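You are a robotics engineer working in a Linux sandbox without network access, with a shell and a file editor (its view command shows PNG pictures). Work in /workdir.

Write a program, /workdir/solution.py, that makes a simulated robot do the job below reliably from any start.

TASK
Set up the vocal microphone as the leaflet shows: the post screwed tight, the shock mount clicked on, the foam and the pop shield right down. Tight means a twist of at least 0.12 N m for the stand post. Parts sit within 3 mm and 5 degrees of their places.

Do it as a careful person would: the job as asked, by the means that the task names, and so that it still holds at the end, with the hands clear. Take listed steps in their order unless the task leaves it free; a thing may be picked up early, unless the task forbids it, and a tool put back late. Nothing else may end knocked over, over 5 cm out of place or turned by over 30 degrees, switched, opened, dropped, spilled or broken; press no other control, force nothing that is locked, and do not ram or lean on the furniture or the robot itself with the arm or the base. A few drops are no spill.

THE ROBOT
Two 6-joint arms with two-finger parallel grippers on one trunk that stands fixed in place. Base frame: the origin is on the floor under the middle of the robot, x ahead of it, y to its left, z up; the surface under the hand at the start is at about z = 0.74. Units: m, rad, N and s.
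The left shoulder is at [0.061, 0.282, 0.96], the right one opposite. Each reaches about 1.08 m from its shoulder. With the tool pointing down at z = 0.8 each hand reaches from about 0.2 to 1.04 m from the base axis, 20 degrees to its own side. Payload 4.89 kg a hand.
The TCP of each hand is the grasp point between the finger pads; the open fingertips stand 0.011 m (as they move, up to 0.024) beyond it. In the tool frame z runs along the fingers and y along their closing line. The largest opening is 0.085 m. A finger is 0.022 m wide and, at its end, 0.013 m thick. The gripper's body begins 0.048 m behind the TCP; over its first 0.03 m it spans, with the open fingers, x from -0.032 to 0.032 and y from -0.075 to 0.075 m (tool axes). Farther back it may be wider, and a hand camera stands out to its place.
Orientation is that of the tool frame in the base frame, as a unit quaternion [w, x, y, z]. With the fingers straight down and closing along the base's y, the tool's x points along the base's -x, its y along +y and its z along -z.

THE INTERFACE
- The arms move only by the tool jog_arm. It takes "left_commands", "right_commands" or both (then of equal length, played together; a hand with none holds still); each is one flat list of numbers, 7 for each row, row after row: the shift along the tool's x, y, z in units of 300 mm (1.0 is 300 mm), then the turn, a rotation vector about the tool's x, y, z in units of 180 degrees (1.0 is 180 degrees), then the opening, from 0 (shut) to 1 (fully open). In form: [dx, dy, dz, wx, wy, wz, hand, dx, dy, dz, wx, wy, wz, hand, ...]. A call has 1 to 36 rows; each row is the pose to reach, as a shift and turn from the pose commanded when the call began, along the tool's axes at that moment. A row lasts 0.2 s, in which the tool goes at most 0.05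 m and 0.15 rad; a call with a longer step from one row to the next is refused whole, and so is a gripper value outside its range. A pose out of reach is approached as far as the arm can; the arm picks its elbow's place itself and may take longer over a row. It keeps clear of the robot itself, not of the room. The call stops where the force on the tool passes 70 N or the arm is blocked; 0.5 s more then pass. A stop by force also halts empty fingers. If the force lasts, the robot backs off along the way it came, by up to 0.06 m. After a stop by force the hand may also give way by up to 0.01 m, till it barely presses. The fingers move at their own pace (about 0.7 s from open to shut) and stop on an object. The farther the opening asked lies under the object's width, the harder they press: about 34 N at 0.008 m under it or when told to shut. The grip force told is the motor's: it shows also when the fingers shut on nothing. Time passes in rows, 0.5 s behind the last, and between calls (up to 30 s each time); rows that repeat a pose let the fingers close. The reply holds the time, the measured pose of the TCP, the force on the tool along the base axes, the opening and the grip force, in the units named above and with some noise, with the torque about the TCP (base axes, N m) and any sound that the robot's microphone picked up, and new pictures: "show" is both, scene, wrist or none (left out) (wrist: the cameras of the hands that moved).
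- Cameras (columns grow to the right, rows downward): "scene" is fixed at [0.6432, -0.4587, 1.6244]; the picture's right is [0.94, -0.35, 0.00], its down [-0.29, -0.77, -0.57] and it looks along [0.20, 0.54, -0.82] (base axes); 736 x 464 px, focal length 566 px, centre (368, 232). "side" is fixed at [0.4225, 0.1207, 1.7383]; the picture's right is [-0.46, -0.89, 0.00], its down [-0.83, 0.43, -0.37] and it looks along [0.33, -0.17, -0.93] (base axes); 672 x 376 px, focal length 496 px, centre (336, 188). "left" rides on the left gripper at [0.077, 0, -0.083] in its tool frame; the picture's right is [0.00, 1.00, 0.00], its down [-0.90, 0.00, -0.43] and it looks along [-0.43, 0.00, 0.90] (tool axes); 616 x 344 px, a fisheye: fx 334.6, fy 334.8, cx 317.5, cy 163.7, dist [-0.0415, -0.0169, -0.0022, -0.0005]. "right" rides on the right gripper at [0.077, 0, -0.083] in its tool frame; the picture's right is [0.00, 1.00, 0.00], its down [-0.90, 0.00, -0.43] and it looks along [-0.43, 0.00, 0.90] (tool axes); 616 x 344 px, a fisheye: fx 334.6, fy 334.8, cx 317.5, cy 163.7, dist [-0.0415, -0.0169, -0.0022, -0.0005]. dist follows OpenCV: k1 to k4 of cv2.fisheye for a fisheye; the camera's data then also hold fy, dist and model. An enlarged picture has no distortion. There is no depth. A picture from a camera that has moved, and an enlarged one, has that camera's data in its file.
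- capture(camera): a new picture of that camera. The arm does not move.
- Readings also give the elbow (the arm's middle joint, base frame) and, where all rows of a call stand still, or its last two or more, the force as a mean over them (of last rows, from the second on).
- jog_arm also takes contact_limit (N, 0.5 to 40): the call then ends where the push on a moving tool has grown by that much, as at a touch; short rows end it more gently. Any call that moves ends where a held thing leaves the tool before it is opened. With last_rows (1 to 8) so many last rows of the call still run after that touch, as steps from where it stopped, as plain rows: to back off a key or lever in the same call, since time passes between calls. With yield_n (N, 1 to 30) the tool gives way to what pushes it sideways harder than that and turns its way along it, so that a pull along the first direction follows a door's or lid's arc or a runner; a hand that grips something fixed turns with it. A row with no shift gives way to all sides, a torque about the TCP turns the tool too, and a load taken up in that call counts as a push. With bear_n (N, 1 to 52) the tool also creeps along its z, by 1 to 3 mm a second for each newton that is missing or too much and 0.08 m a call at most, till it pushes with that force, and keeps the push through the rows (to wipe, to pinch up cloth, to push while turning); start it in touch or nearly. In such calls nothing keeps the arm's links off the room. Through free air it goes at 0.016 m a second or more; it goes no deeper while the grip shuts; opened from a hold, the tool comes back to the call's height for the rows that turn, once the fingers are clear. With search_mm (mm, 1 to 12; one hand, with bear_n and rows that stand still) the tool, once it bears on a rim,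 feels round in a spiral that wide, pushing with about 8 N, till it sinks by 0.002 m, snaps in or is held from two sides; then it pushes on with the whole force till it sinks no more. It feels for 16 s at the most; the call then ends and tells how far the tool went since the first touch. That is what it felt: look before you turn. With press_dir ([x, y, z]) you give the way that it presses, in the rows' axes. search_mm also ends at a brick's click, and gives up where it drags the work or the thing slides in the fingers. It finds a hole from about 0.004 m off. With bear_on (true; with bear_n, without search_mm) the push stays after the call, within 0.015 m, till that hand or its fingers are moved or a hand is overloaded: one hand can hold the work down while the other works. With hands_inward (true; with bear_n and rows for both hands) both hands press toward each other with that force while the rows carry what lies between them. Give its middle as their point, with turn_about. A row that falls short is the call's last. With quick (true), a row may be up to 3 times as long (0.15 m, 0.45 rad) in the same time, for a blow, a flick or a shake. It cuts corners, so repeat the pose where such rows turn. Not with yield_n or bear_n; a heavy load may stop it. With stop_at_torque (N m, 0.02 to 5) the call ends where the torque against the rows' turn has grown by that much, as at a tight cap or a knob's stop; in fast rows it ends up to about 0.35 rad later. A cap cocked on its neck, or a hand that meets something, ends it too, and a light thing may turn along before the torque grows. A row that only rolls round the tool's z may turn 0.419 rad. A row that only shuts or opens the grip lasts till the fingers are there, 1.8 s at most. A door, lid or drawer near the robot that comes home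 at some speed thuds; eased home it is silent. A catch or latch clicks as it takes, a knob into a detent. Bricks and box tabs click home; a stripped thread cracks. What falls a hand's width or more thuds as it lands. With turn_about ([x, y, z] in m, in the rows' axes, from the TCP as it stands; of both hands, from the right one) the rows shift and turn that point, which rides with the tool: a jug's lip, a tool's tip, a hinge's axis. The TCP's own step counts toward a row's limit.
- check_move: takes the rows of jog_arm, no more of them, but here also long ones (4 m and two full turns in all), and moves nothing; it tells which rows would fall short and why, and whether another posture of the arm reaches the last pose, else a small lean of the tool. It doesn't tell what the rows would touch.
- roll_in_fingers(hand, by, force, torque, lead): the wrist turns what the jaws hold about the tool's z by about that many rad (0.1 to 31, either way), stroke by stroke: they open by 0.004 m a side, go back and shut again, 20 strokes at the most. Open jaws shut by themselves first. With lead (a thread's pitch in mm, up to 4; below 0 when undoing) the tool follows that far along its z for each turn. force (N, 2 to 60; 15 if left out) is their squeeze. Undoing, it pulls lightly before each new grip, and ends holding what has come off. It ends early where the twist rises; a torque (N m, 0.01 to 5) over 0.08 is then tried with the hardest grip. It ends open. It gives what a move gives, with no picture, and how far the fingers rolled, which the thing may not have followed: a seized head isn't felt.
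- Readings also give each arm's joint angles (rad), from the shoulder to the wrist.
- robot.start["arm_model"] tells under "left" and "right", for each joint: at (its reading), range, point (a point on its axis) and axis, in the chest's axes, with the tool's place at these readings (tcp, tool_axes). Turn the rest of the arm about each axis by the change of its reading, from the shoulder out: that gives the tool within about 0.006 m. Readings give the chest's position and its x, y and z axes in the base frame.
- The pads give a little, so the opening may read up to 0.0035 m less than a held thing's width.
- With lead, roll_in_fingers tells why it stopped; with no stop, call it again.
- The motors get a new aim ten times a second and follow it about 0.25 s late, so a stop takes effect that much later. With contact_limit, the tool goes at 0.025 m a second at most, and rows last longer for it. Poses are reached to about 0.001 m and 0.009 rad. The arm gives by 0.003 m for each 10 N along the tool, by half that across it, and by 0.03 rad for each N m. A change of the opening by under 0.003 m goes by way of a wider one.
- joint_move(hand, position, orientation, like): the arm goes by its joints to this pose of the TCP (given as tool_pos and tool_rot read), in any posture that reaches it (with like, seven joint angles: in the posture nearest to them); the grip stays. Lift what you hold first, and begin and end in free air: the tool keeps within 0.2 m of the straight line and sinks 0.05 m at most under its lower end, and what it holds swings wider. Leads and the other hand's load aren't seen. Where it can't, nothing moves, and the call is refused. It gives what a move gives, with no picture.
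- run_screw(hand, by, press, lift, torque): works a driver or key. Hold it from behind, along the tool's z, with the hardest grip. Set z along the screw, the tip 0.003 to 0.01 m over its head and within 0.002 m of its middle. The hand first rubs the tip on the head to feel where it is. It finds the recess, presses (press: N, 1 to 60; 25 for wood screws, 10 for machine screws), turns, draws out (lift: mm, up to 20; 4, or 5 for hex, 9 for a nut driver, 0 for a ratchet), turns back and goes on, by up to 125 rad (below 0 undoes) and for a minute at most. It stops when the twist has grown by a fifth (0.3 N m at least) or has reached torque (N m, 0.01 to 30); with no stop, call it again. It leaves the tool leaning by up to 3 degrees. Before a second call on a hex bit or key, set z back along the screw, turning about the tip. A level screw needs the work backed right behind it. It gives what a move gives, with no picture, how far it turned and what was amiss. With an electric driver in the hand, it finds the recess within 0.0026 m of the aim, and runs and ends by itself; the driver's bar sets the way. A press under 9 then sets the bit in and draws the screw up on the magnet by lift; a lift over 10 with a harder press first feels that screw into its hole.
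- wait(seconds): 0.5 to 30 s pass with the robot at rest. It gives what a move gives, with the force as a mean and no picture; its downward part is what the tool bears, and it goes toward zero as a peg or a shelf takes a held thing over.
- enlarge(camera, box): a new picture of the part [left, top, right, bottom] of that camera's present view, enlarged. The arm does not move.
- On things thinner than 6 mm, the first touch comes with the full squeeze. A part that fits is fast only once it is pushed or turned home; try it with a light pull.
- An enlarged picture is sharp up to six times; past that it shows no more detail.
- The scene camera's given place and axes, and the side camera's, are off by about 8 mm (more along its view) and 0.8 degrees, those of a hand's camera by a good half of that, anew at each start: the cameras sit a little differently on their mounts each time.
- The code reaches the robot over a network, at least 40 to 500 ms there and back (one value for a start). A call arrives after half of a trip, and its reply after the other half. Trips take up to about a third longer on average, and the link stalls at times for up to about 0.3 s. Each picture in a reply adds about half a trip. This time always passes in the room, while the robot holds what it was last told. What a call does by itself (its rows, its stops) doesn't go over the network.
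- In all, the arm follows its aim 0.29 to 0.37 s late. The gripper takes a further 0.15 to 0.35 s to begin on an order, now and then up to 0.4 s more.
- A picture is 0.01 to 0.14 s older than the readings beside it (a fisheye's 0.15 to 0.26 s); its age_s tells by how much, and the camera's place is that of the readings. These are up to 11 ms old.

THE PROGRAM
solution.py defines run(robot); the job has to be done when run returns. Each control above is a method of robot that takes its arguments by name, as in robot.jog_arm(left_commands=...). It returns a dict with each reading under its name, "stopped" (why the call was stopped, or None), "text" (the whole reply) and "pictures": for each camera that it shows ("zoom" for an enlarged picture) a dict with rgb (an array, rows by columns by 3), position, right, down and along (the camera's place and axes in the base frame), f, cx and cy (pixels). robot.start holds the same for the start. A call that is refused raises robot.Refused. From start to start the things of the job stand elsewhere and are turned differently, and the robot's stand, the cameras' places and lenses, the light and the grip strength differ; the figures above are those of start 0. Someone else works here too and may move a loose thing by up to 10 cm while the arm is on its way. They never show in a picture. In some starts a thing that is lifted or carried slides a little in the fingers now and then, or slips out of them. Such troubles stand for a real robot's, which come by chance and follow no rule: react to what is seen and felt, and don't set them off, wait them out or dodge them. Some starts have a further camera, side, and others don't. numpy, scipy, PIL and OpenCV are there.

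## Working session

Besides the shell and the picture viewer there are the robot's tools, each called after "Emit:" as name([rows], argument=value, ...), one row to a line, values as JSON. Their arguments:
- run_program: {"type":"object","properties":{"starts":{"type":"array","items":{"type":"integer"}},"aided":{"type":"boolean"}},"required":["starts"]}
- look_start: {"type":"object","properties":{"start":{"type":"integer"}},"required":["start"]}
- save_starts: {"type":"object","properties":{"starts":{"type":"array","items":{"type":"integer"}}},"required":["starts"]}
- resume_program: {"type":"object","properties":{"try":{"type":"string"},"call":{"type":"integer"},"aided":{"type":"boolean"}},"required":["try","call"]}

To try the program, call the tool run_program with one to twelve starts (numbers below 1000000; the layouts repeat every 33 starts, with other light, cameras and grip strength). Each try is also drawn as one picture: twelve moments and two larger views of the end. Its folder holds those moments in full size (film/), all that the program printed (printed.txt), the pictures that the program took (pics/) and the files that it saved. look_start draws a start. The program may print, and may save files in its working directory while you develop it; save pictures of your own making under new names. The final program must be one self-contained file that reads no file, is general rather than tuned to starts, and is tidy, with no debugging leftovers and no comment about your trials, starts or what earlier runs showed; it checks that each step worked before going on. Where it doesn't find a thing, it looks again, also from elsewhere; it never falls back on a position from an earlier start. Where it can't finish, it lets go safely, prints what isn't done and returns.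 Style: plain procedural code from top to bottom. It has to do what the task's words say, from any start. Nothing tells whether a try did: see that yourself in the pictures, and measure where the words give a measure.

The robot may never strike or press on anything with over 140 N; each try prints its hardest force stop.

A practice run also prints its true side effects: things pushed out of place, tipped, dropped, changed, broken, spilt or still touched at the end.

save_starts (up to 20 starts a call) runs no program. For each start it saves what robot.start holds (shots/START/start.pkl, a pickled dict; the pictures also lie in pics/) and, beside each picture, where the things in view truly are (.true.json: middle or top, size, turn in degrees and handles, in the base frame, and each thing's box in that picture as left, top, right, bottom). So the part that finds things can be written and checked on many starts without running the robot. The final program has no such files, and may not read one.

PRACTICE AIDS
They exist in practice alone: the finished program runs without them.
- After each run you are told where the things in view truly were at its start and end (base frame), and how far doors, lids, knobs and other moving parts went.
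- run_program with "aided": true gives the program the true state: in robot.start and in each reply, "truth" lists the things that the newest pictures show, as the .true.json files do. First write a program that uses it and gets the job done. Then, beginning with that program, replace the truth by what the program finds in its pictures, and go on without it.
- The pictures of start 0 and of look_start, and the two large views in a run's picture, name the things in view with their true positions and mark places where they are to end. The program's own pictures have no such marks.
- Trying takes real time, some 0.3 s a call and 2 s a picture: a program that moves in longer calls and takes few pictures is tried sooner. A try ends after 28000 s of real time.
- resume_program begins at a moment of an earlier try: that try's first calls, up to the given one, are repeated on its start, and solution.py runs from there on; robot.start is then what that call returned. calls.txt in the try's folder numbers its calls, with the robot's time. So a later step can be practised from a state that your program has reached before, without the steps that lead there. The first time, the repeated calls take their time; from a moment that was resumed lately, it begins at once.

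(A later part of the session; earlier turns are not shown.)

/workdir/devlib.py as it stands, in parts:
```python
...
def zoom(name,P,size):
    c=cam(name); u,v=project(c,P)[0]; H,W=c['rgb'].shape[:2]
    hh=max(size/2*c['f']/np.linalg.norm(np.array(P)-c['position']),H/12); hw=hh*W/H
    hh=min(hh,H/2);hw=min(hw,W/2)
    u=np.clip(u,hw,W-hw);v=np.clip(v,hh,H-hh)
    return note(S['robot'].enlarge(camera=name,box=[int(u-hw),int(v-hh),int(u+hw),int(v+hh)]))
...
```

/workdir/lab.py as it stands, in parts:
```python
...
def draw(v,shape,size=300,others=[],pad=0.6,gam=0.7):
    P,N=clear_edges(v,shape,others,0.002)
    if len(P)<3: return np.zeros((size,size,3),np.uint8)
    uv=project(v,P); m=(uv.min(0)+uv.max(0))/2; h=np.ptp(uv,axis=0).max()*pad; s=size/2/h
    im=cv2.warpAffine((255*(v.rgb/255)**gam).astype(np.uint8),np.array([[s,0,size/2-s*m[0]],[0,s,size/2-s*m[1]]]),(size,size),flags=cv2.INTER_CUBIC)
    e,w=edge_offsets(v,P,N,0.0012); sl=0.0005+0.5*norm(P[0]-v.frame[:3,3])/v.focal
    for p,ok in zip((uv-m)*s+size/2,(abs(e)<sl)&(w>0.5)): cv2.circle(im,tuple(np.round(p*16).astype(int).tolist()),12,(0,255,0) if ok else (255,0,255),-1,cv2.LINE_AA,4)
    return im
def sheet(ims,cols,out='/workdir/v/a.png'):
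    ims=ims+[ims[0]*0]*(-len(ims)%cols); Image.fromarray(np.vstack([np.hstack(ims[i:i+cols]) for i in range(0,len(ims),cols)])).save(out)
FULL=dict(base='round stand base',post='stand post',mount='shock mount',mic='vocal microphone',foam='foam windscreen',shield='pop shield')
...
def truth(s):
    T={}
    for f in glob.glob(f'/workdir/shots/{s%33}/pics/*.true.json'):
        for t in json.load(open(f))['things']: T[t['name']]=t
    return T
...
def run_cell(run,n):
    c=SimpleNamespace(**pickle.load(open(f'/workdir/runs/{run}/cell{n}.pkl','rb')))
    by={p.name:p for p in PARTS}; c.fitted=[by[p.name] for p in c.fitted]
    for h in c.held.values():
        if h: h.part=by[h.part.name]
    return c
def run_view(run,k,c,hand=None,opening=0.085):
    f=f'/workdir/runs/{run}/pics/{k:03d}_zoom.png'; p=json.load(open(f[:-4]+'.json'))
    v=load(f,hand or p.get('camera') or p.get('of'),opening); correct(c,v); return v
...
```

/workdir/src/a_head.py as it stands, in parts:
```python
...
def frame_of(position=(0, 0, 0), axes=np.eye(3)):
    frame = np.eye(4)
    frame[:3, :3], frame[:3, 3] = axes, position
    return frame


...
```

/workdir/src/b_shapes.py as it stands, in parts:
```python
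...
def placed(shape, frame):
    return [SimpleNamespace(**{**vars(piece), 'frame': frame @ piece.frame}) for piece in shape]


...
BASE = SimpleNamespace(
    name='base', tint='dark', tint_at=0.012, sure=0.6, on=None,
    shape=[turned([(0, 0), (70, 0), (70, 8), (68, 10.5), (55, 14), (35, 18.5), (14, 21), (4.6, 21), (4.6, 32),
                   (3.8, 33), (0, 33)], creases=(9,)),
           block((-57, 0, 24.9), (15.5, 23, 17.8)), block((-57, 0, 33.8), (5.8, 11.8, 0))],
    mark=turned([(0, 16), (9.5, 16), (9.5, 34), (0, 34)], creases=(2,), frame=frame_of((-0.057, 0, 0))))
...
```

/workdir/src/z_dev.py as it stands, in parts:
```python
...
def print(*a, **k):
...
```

View /workdir/v/a.png

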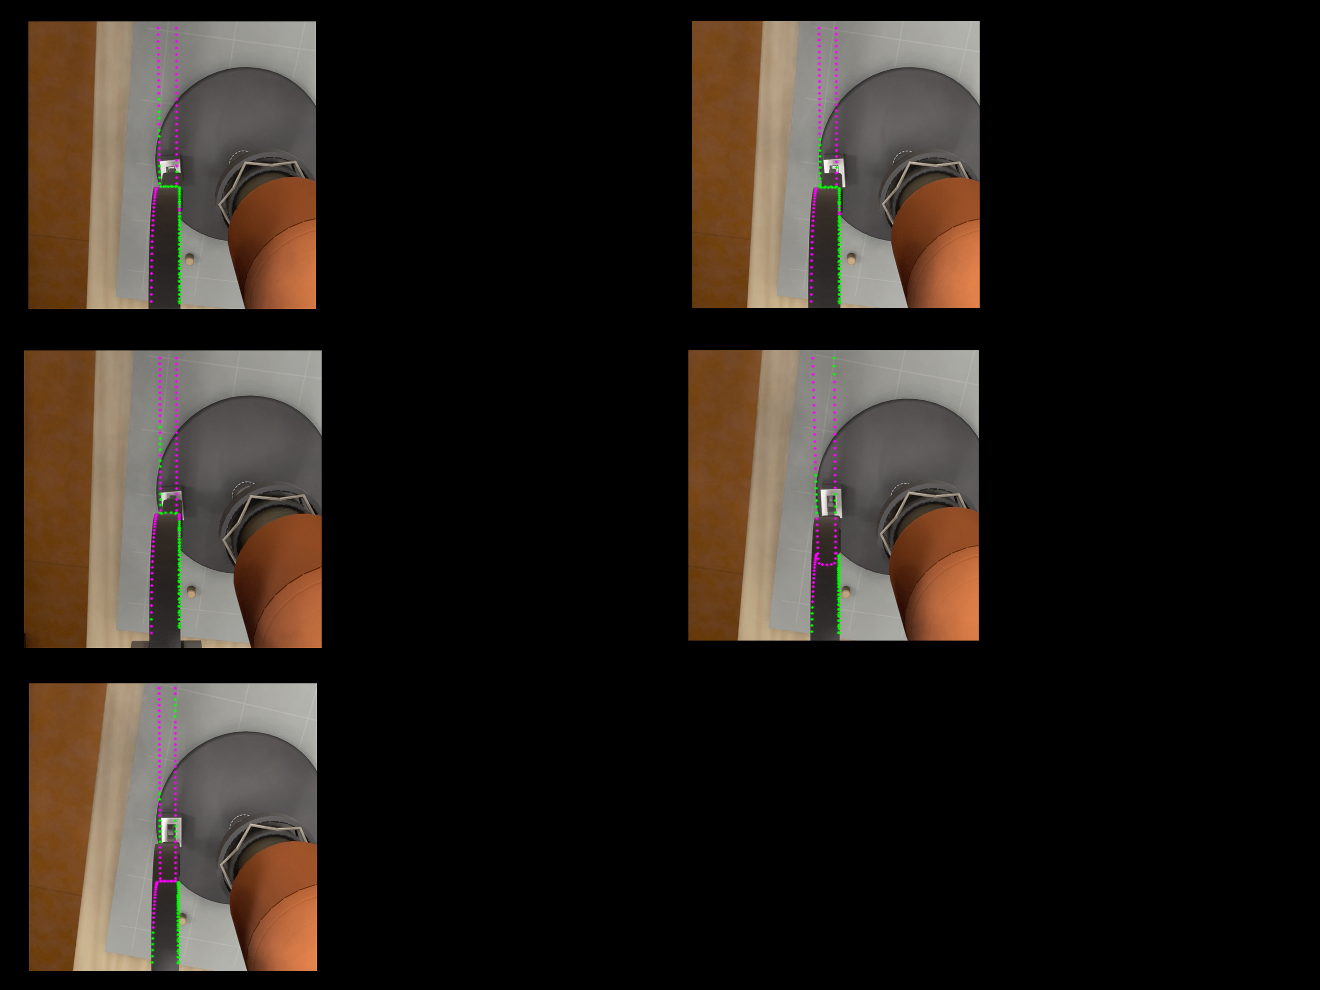

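```bash
cd /workdir && sed -i 's/^nominal=.*/nominal=inv(min(grasps_for(SHIELD),key=lambda g:g[0])[1])/' t2.py && python t2.py
```

```text
220 [-0.1  0.7  1.1] [-0.5 -0.1  0.4] 0.62 225 tip [ 2.6 -0.2 -1.1]
220 [0.1 0.8 9.3] [-0.5 -0.2  0.3] 0.84 219 tip [ 2.6 -0.2 -9.3]
220 [-4.1  0.7  9.4] [-0.5  1.2  0.2] 0.73 225 tip [ 2.6  0.6 -9.4]
220 [9.  0.9 9.6] [-0.5 -2.9  0.5] 0.6 187 tip [ 2.8 -1.6 -9.4]
220 [-17.2   0.1   5.3] [-0.2 -0.6  0. ] 0.44 235 tip [  3.1 -19.2  -5.3]
220 [-5.9  0.6 19. ] [-0.6  1.8 -0.1] 0.52 242 tip [  2.7   1.2 -18.9]
  t 0.33 1.25 0.8
245 [ 0.3  0.7 -0.1] [-0.5 -0.2  0.4] 0.59 226 tip [2.7 0.1 0.1]
245 [0.2 0.8 9.2] [-0.5 -0.1  0.3] 0.83 219 tip [ 2.7  0.1 -9.2]
245 [-7.3  0.7  9.4] [-0.6  2.1  0.1] 0.63 233 tip [ 2.6  1.1 -9.3]
245 [-12.3   0.2   8.2] [-0.2 -1.6  0.2] 0.45 226 tip [  3.3 -18.3  -8.1]
245 [-10.4   0.1  30.6] [-0.3  3.6 -0.3] 0.38 267 tip [  0.2   3.5 -30.2]
245 [9.1 0.9 9.5] [-0.5 -2.8  0.4] 0.58 188 tip [ 2.8 -1.4 -9.2]
  t 0.3 0.99 0.63
248 [-0.1  0.7  0.2] [-0.5 -0.1  0.4] 0.63 231 tip [ 2.8 -0.1 -0.2]
248 [-0.   0.9  9. ] [-0.5 -0.1  0.3] 0.79 245 tip [ 2.9 -0.1 -9. ]
248 [-7.4  0.7  9.2] [-0.6  2.2  0.2] 0.65 256 tip [ 2.8  1.3 -9.1]
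248 [-15.2   0.6   9.8] [-0.6  4.7  0.1] 0.54 277 tip [ 2.6  3.  -9.1]
248 [12.2  0.9  9.6] [-0.6 -3.4  0.7] 0.57 208 tip [ 3.1 -0.5 -9.3]
248 [-9.7  0.6 13.5] [-0.6  2.8  0.1] 0.55 270 tip [  2.8   1.5 -13.2]
  t 0.29 1.42 0.73
301 [-0.3  0.6  0.8] [-0.3 -0.2  0.4] 0.32 221 tip [ 1.9 -0.8 -0.8]
301 [-1.3  0.9 24.4] [-0.4 -2.4  0.6] 0.78 210 tip [  3.7 -10.1 -24.3]
301 [ 9.7  0.9 15.7] [-0.5 -0.8  0.5] 0.53 193 tip [  1.5   7.  -15.6]
301 [-4.7  0.8 24.3] [-0.4 -1.4  0.4] 0.63 221 tip [  3.6  -9.3 -24.3]
301 [12.6  0.9 15.8] [-0.5 -1.7  0.5] 0.47 192 tip [  1.5   6.6 -15.7]
301 [18.4  0.9 16. ] [-0.5 -3.1  0.6] 0.45 199 tip [  1.4   6.9 -15.7]
  t 0.29 1.27 0.62
304 [1.8 0.6 0.7] [-0.3 -1.1  0.4] 0.35 216 tip [ 2.2 -2.  -0.6]
304 [-1.7  0.9 23.9] [-0.3 -2.2  0.6] 0.74 224 tip [  3.9  -9.5 -23.8]
304 [-6.5  0.8 23.7] [-0.4 -0.7  0.3] 0.54 244 tip [  3.8  -8.6 -23.7]
304 [15.7  0.7  0.8] [-0.6 -1.9  0.5] 0.44 199 tip [ 1.1  8.9 -0.6]
304 [-5.7 -0.1  1.2] [ 0.3  4.2 -0. ] 0.36 243 tip [-3.1  9.8 -0.6]
304 [-16.1   0.2  30.6] [ -0.3 -15.6  -0.2] 0.45 212 tip [ 16.3 -73.  -23. ]
  t 0.24 1.01 0.61
```

View /workdir/v/a.png

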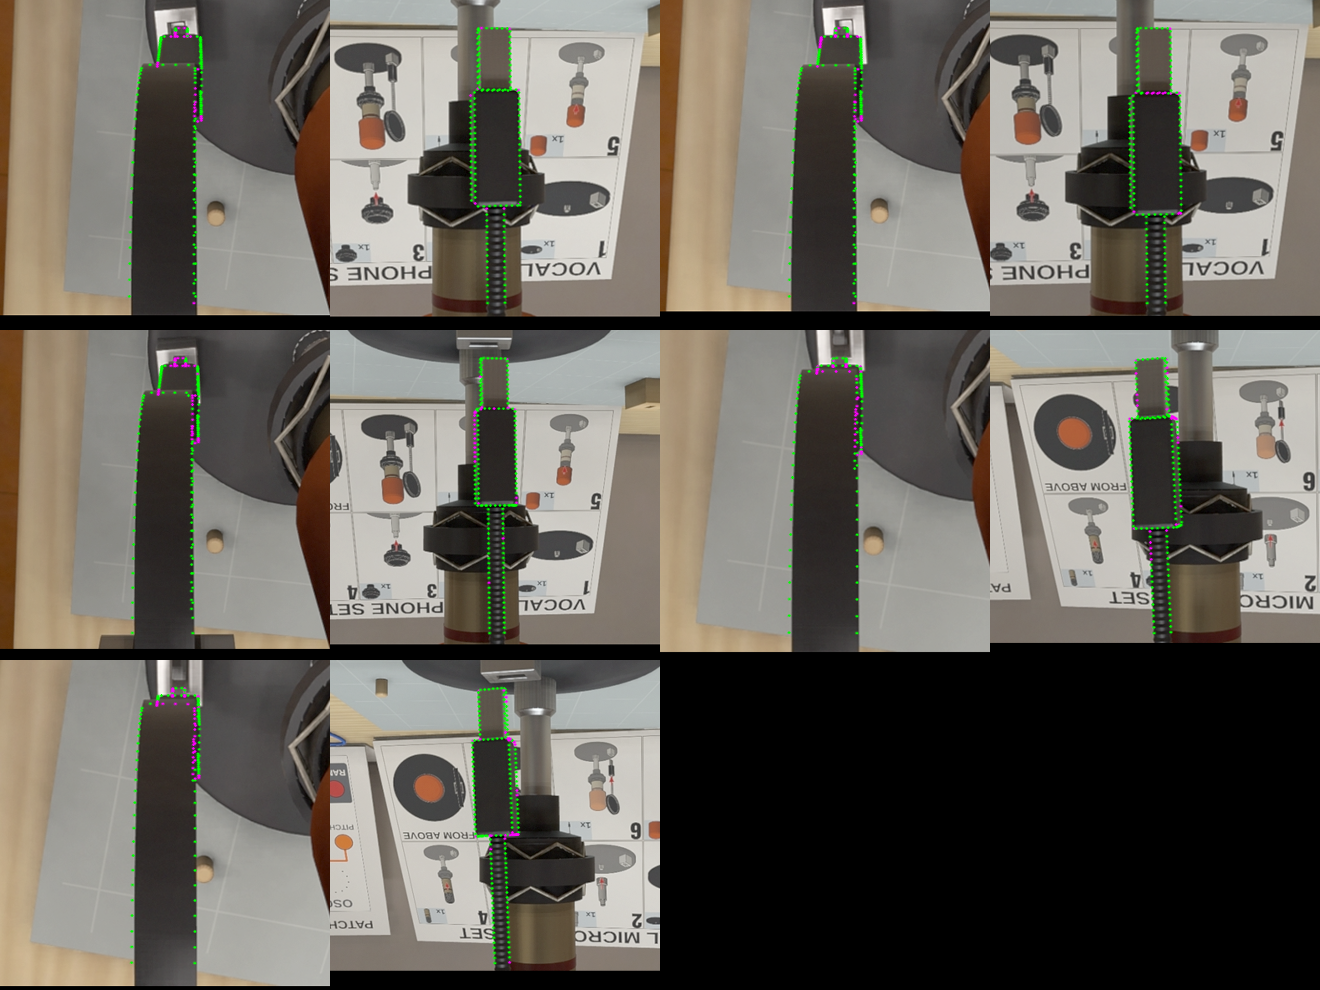

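```bash
cd /workdir && cat > t2.py <<'EOF'
from lab import *
R='026_start33'; c=run_cell(R,6); held=c.held['left']; part=held.part
print([round(np.degrees(np.arctan2(p[1,0],p[0,0])),1) for p in (run_cell(R,k).poses['base'] for k in range(1,8))])
ims=[]
import os
ks=sorted(int(os.path.basename(f)[:3]) for f in glob.glob(f'runs/{R}/pics/*zoom.png')); print(ks[-62:])
for a in (248,252,257):
  if a not in ks: continue
  V=[run_view(R,a,c,'left',0.007),run_view(R,a+1,c,'right')]
  tool=frame_of(c.offset['left'])@V[0].told@inv(c.lens['left'].frame)
  S=placed(BASE.shape[1:],c.poses['base'])
  for v in V:
    ims.append(draw(v,S+placed(part.shape[3:],tool@held.pose),440,[],pad=1.0))
sheet(ims,2)
EOF
python t2.py; grep -n "yaw\|turn" runs/026_start33/printed.txt | head
```

```text
[np.float64(12.1), np.float64(11.7), np.float64(8.7), np.float64(7.0), np.float64(7.3), np.float64(6.7), np.float64(12.2)]
[180, 181, 186, 194, 195, 197, 198, 205, 206, 211, 220, 221, 229, 231, 233, 235, 237, 239, 245, 246, 248, 249, 253, 254, 260, 261, 263, 264, 270, 271, 273, 274, 285, 287, 289, 291, 293, 295, 301, 302, 304, 305, 307, 308, 310, 311, 319, 320, 324, 333, 334, 336, 337, 344, 345, 350, 357, 358, 360, 361, 369, 370]
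```

View /workdir/v/a.png

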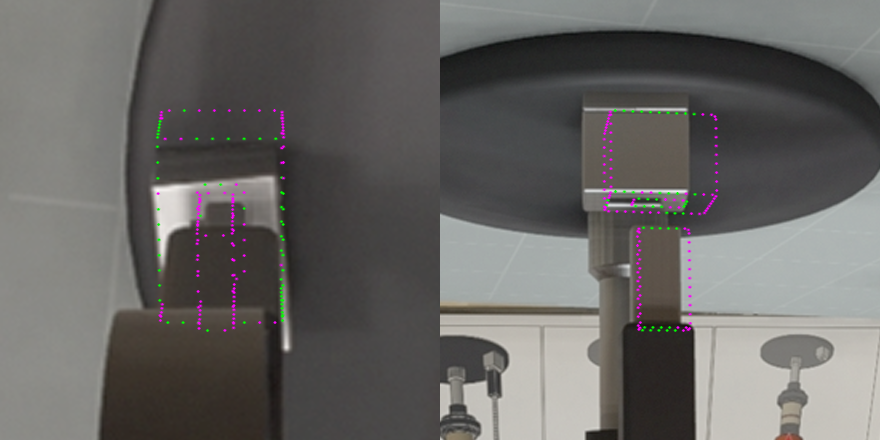

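```bash
cd /workdir && cat > t2.py <<'EOF'
from lab import *
T=truth(0)
for n,t in T.items(): print(n,{k:v for k,v in t.items() if k not in('name','box')})
names={}
for s in range(33):
    T=truth(s); row=[]
    for n,t in T.items():
        if n in FULL.values(): continue
        names.setdefault(n,[]).append(s)
print({n:len(v) for n,v in names.items()})
EOF
python t2.py | cut -c1-260
```

```text
round stand base {'centre': [0.661, 0.019, 0.769], 'size': [0.14, 0.14, 0.034], 'yaw': 12.0, 'tilt': 0, 'foot_top_z': [0.752, 0.786]}
vocal microphone {'centre': [0.89, -0.209, 0.762], 'size': [0.038, 0.038, 0.125], 'yaw': 3.0, 'tilt': 87, 'foot_top_z': [0.732, 0.792]}
foam windscreen {'centre': [0.868, 0.301, 0.768], 'size': [0.056, 0.056, 0.068], 'yaw': 171.0, 'tilt': 90, 'foot_top_z': [0.729, 0.807]}
pop shield {'centre': [0.8, 0.201, 0.864], 'size': [0.013, 0.08, 0.224], 'yaw': -90.0, 'tilt': 1, 'foot_top_z': [0.752, 0.976]}
stand post {'centre': [0.604, -0.14, 0.778], 'size': [0.022, 0.022, 0.076], 'yaw': -29.0, 'tilt': 0, 'foot_top_z': [0.74, 0.815]}
shock mount {'centre': [0.778, -0.17, 0.766], 'size': [0.059, 0.058, 0.052], 'yaw': -79.0, 'tilt': 0, 'foot_top_z': [0.74, 0.792]}
synthesiser tuning knob {'centre': [0.725, -0.287, 0.803], 'handles': [[0.725, -0.287, 0.806]], 'moves': 'turns', 'axis': [0.0, 0.0, -1.0], 'pivot': [0.725, -0.287, 0.795], 'now': -0.0, 'shut_open': [-135.0, 135.0]}
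synthesiser speed knob {'centre': [0.725, -0.359, 0.803], 'handles': [[0.725, -0.359, 0.806]], 'moves': 'turns', 'axis': [0.0, 0.0, -1.0], 'pivot': [0.725, -0.359, 0.795], 'now': -0.0, 'shut_open': [-135.0, 135.0]}
desk synthesiser {'centre': [0.673, -0.395, 0.769], 'size': [0.308, 0.196, 0.058], 'yaw': -90.0, 'tilt': 0, 'foot_top_z': [0.74, 0.798]}
synthesiser brightness knob {'centre': [0.725, -0.431, 0.803], 'handles': [[0.725, -0.431, 0.806]], 'moves': 'turns', 'axis': [0.0, 0.0, -1.0], 'pivot': [0.725, -0.431, 0.795], 'now': -0.0, 'shut_open': [-135.0, 135.0]}
blue patch plug {'centre': [0.836, -0.241, 0.746], 'size': [0.012, 0.012, 0.05], 'yaw': -91.0, 'tilt': 90, 'foot_top_z': [0.74, 0.752]}
purple patch plug {'centre': [0.826, -0.307, 0.746], 'size': [0.012, 0.012, 0.05], 'yaw': -90.0, 'tilt': 90, 'foot_top_z': [0.74, 0.752]}
microphone work board {'centre': [0.74, 0.055, 0.757], 'size': [0.36, 0.35, 0.034], 'yaw': -90.0, 'tilt': 0, 'foot_top_z': [0.74, 0.773]}
yellow patch plug {'centre': [0.826, -0.343, 0.746], 'size': [0.012, 0.012, 0.05], 'yaw': -90.0, 'tilt': 90, 'foot_top_z': [0.74, 0.752]}
{'synthesiser tuning knob': 33, 'synthesiser speed knob': 32, 'desk synthesiser': 32, 'synthesiser brightness knob': 31, 'blue patch plug': 27, 'purple patch plug': 25, 'microphone work board': 21, 'yellow patch plug': 14, 'synthesiser loudness knob': 17, 'red
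```

```bash
cd /workdir && cat > t2.py <<'EOF'
from lab import *
ims=[]
for s in range(33):
    T=truth(s); im=np.full((150,250,3),255,np.uint8); sc=200
    P=lambda p:(int((0.62-p[1])*sc),int((1.17-p[0])*sc))
    for n,t in T.items():
        c=np.array(t['centre'])
        if 'size' in t and n not in FULL.values():
            a=np.radians(t['yaw']); R=np.array([[np.cos(a),-np.sin(a)],[np.sin(a),np.cos(a)]])
            sz=t['size'] if t['tilt']<45 else [t['size'][2],t['size'][1]]
            q=np.array([[1,1],[1,-1],[-1,-1],[-1,1]])*np.array(sz[:2])/2@R.T+c[:2]
            cv2.polylines(im,[np.array([P(p) for p in q])],True,(0,0,255) if 'synth' in n else (120,120,120))
        elif n in FULL.values():
            k=[k for k,v in FULL.items() if v==n][0]
            cv2.circle(im,P(c),int(dict(base=.07,post=.012,mount=.03,mic=.02,foam=.028,shield=.02)[k]*sc),dict(base=(0,0,0),post=(0,160,0),mount=(150,0,150),mic=(200,0,0),foam=(255,140,0),shield=(0,170,170))[k],-1 if t['tilt']>20 else 1)
    cv2.putText(im,str(s),(2,12),0,0.45,(0,0,0)); im[-1]=0; im[:,-1]=0; ims.append(im)
sheet(ims,6)
EOF
python t2.py
```

```text
(no output)
```

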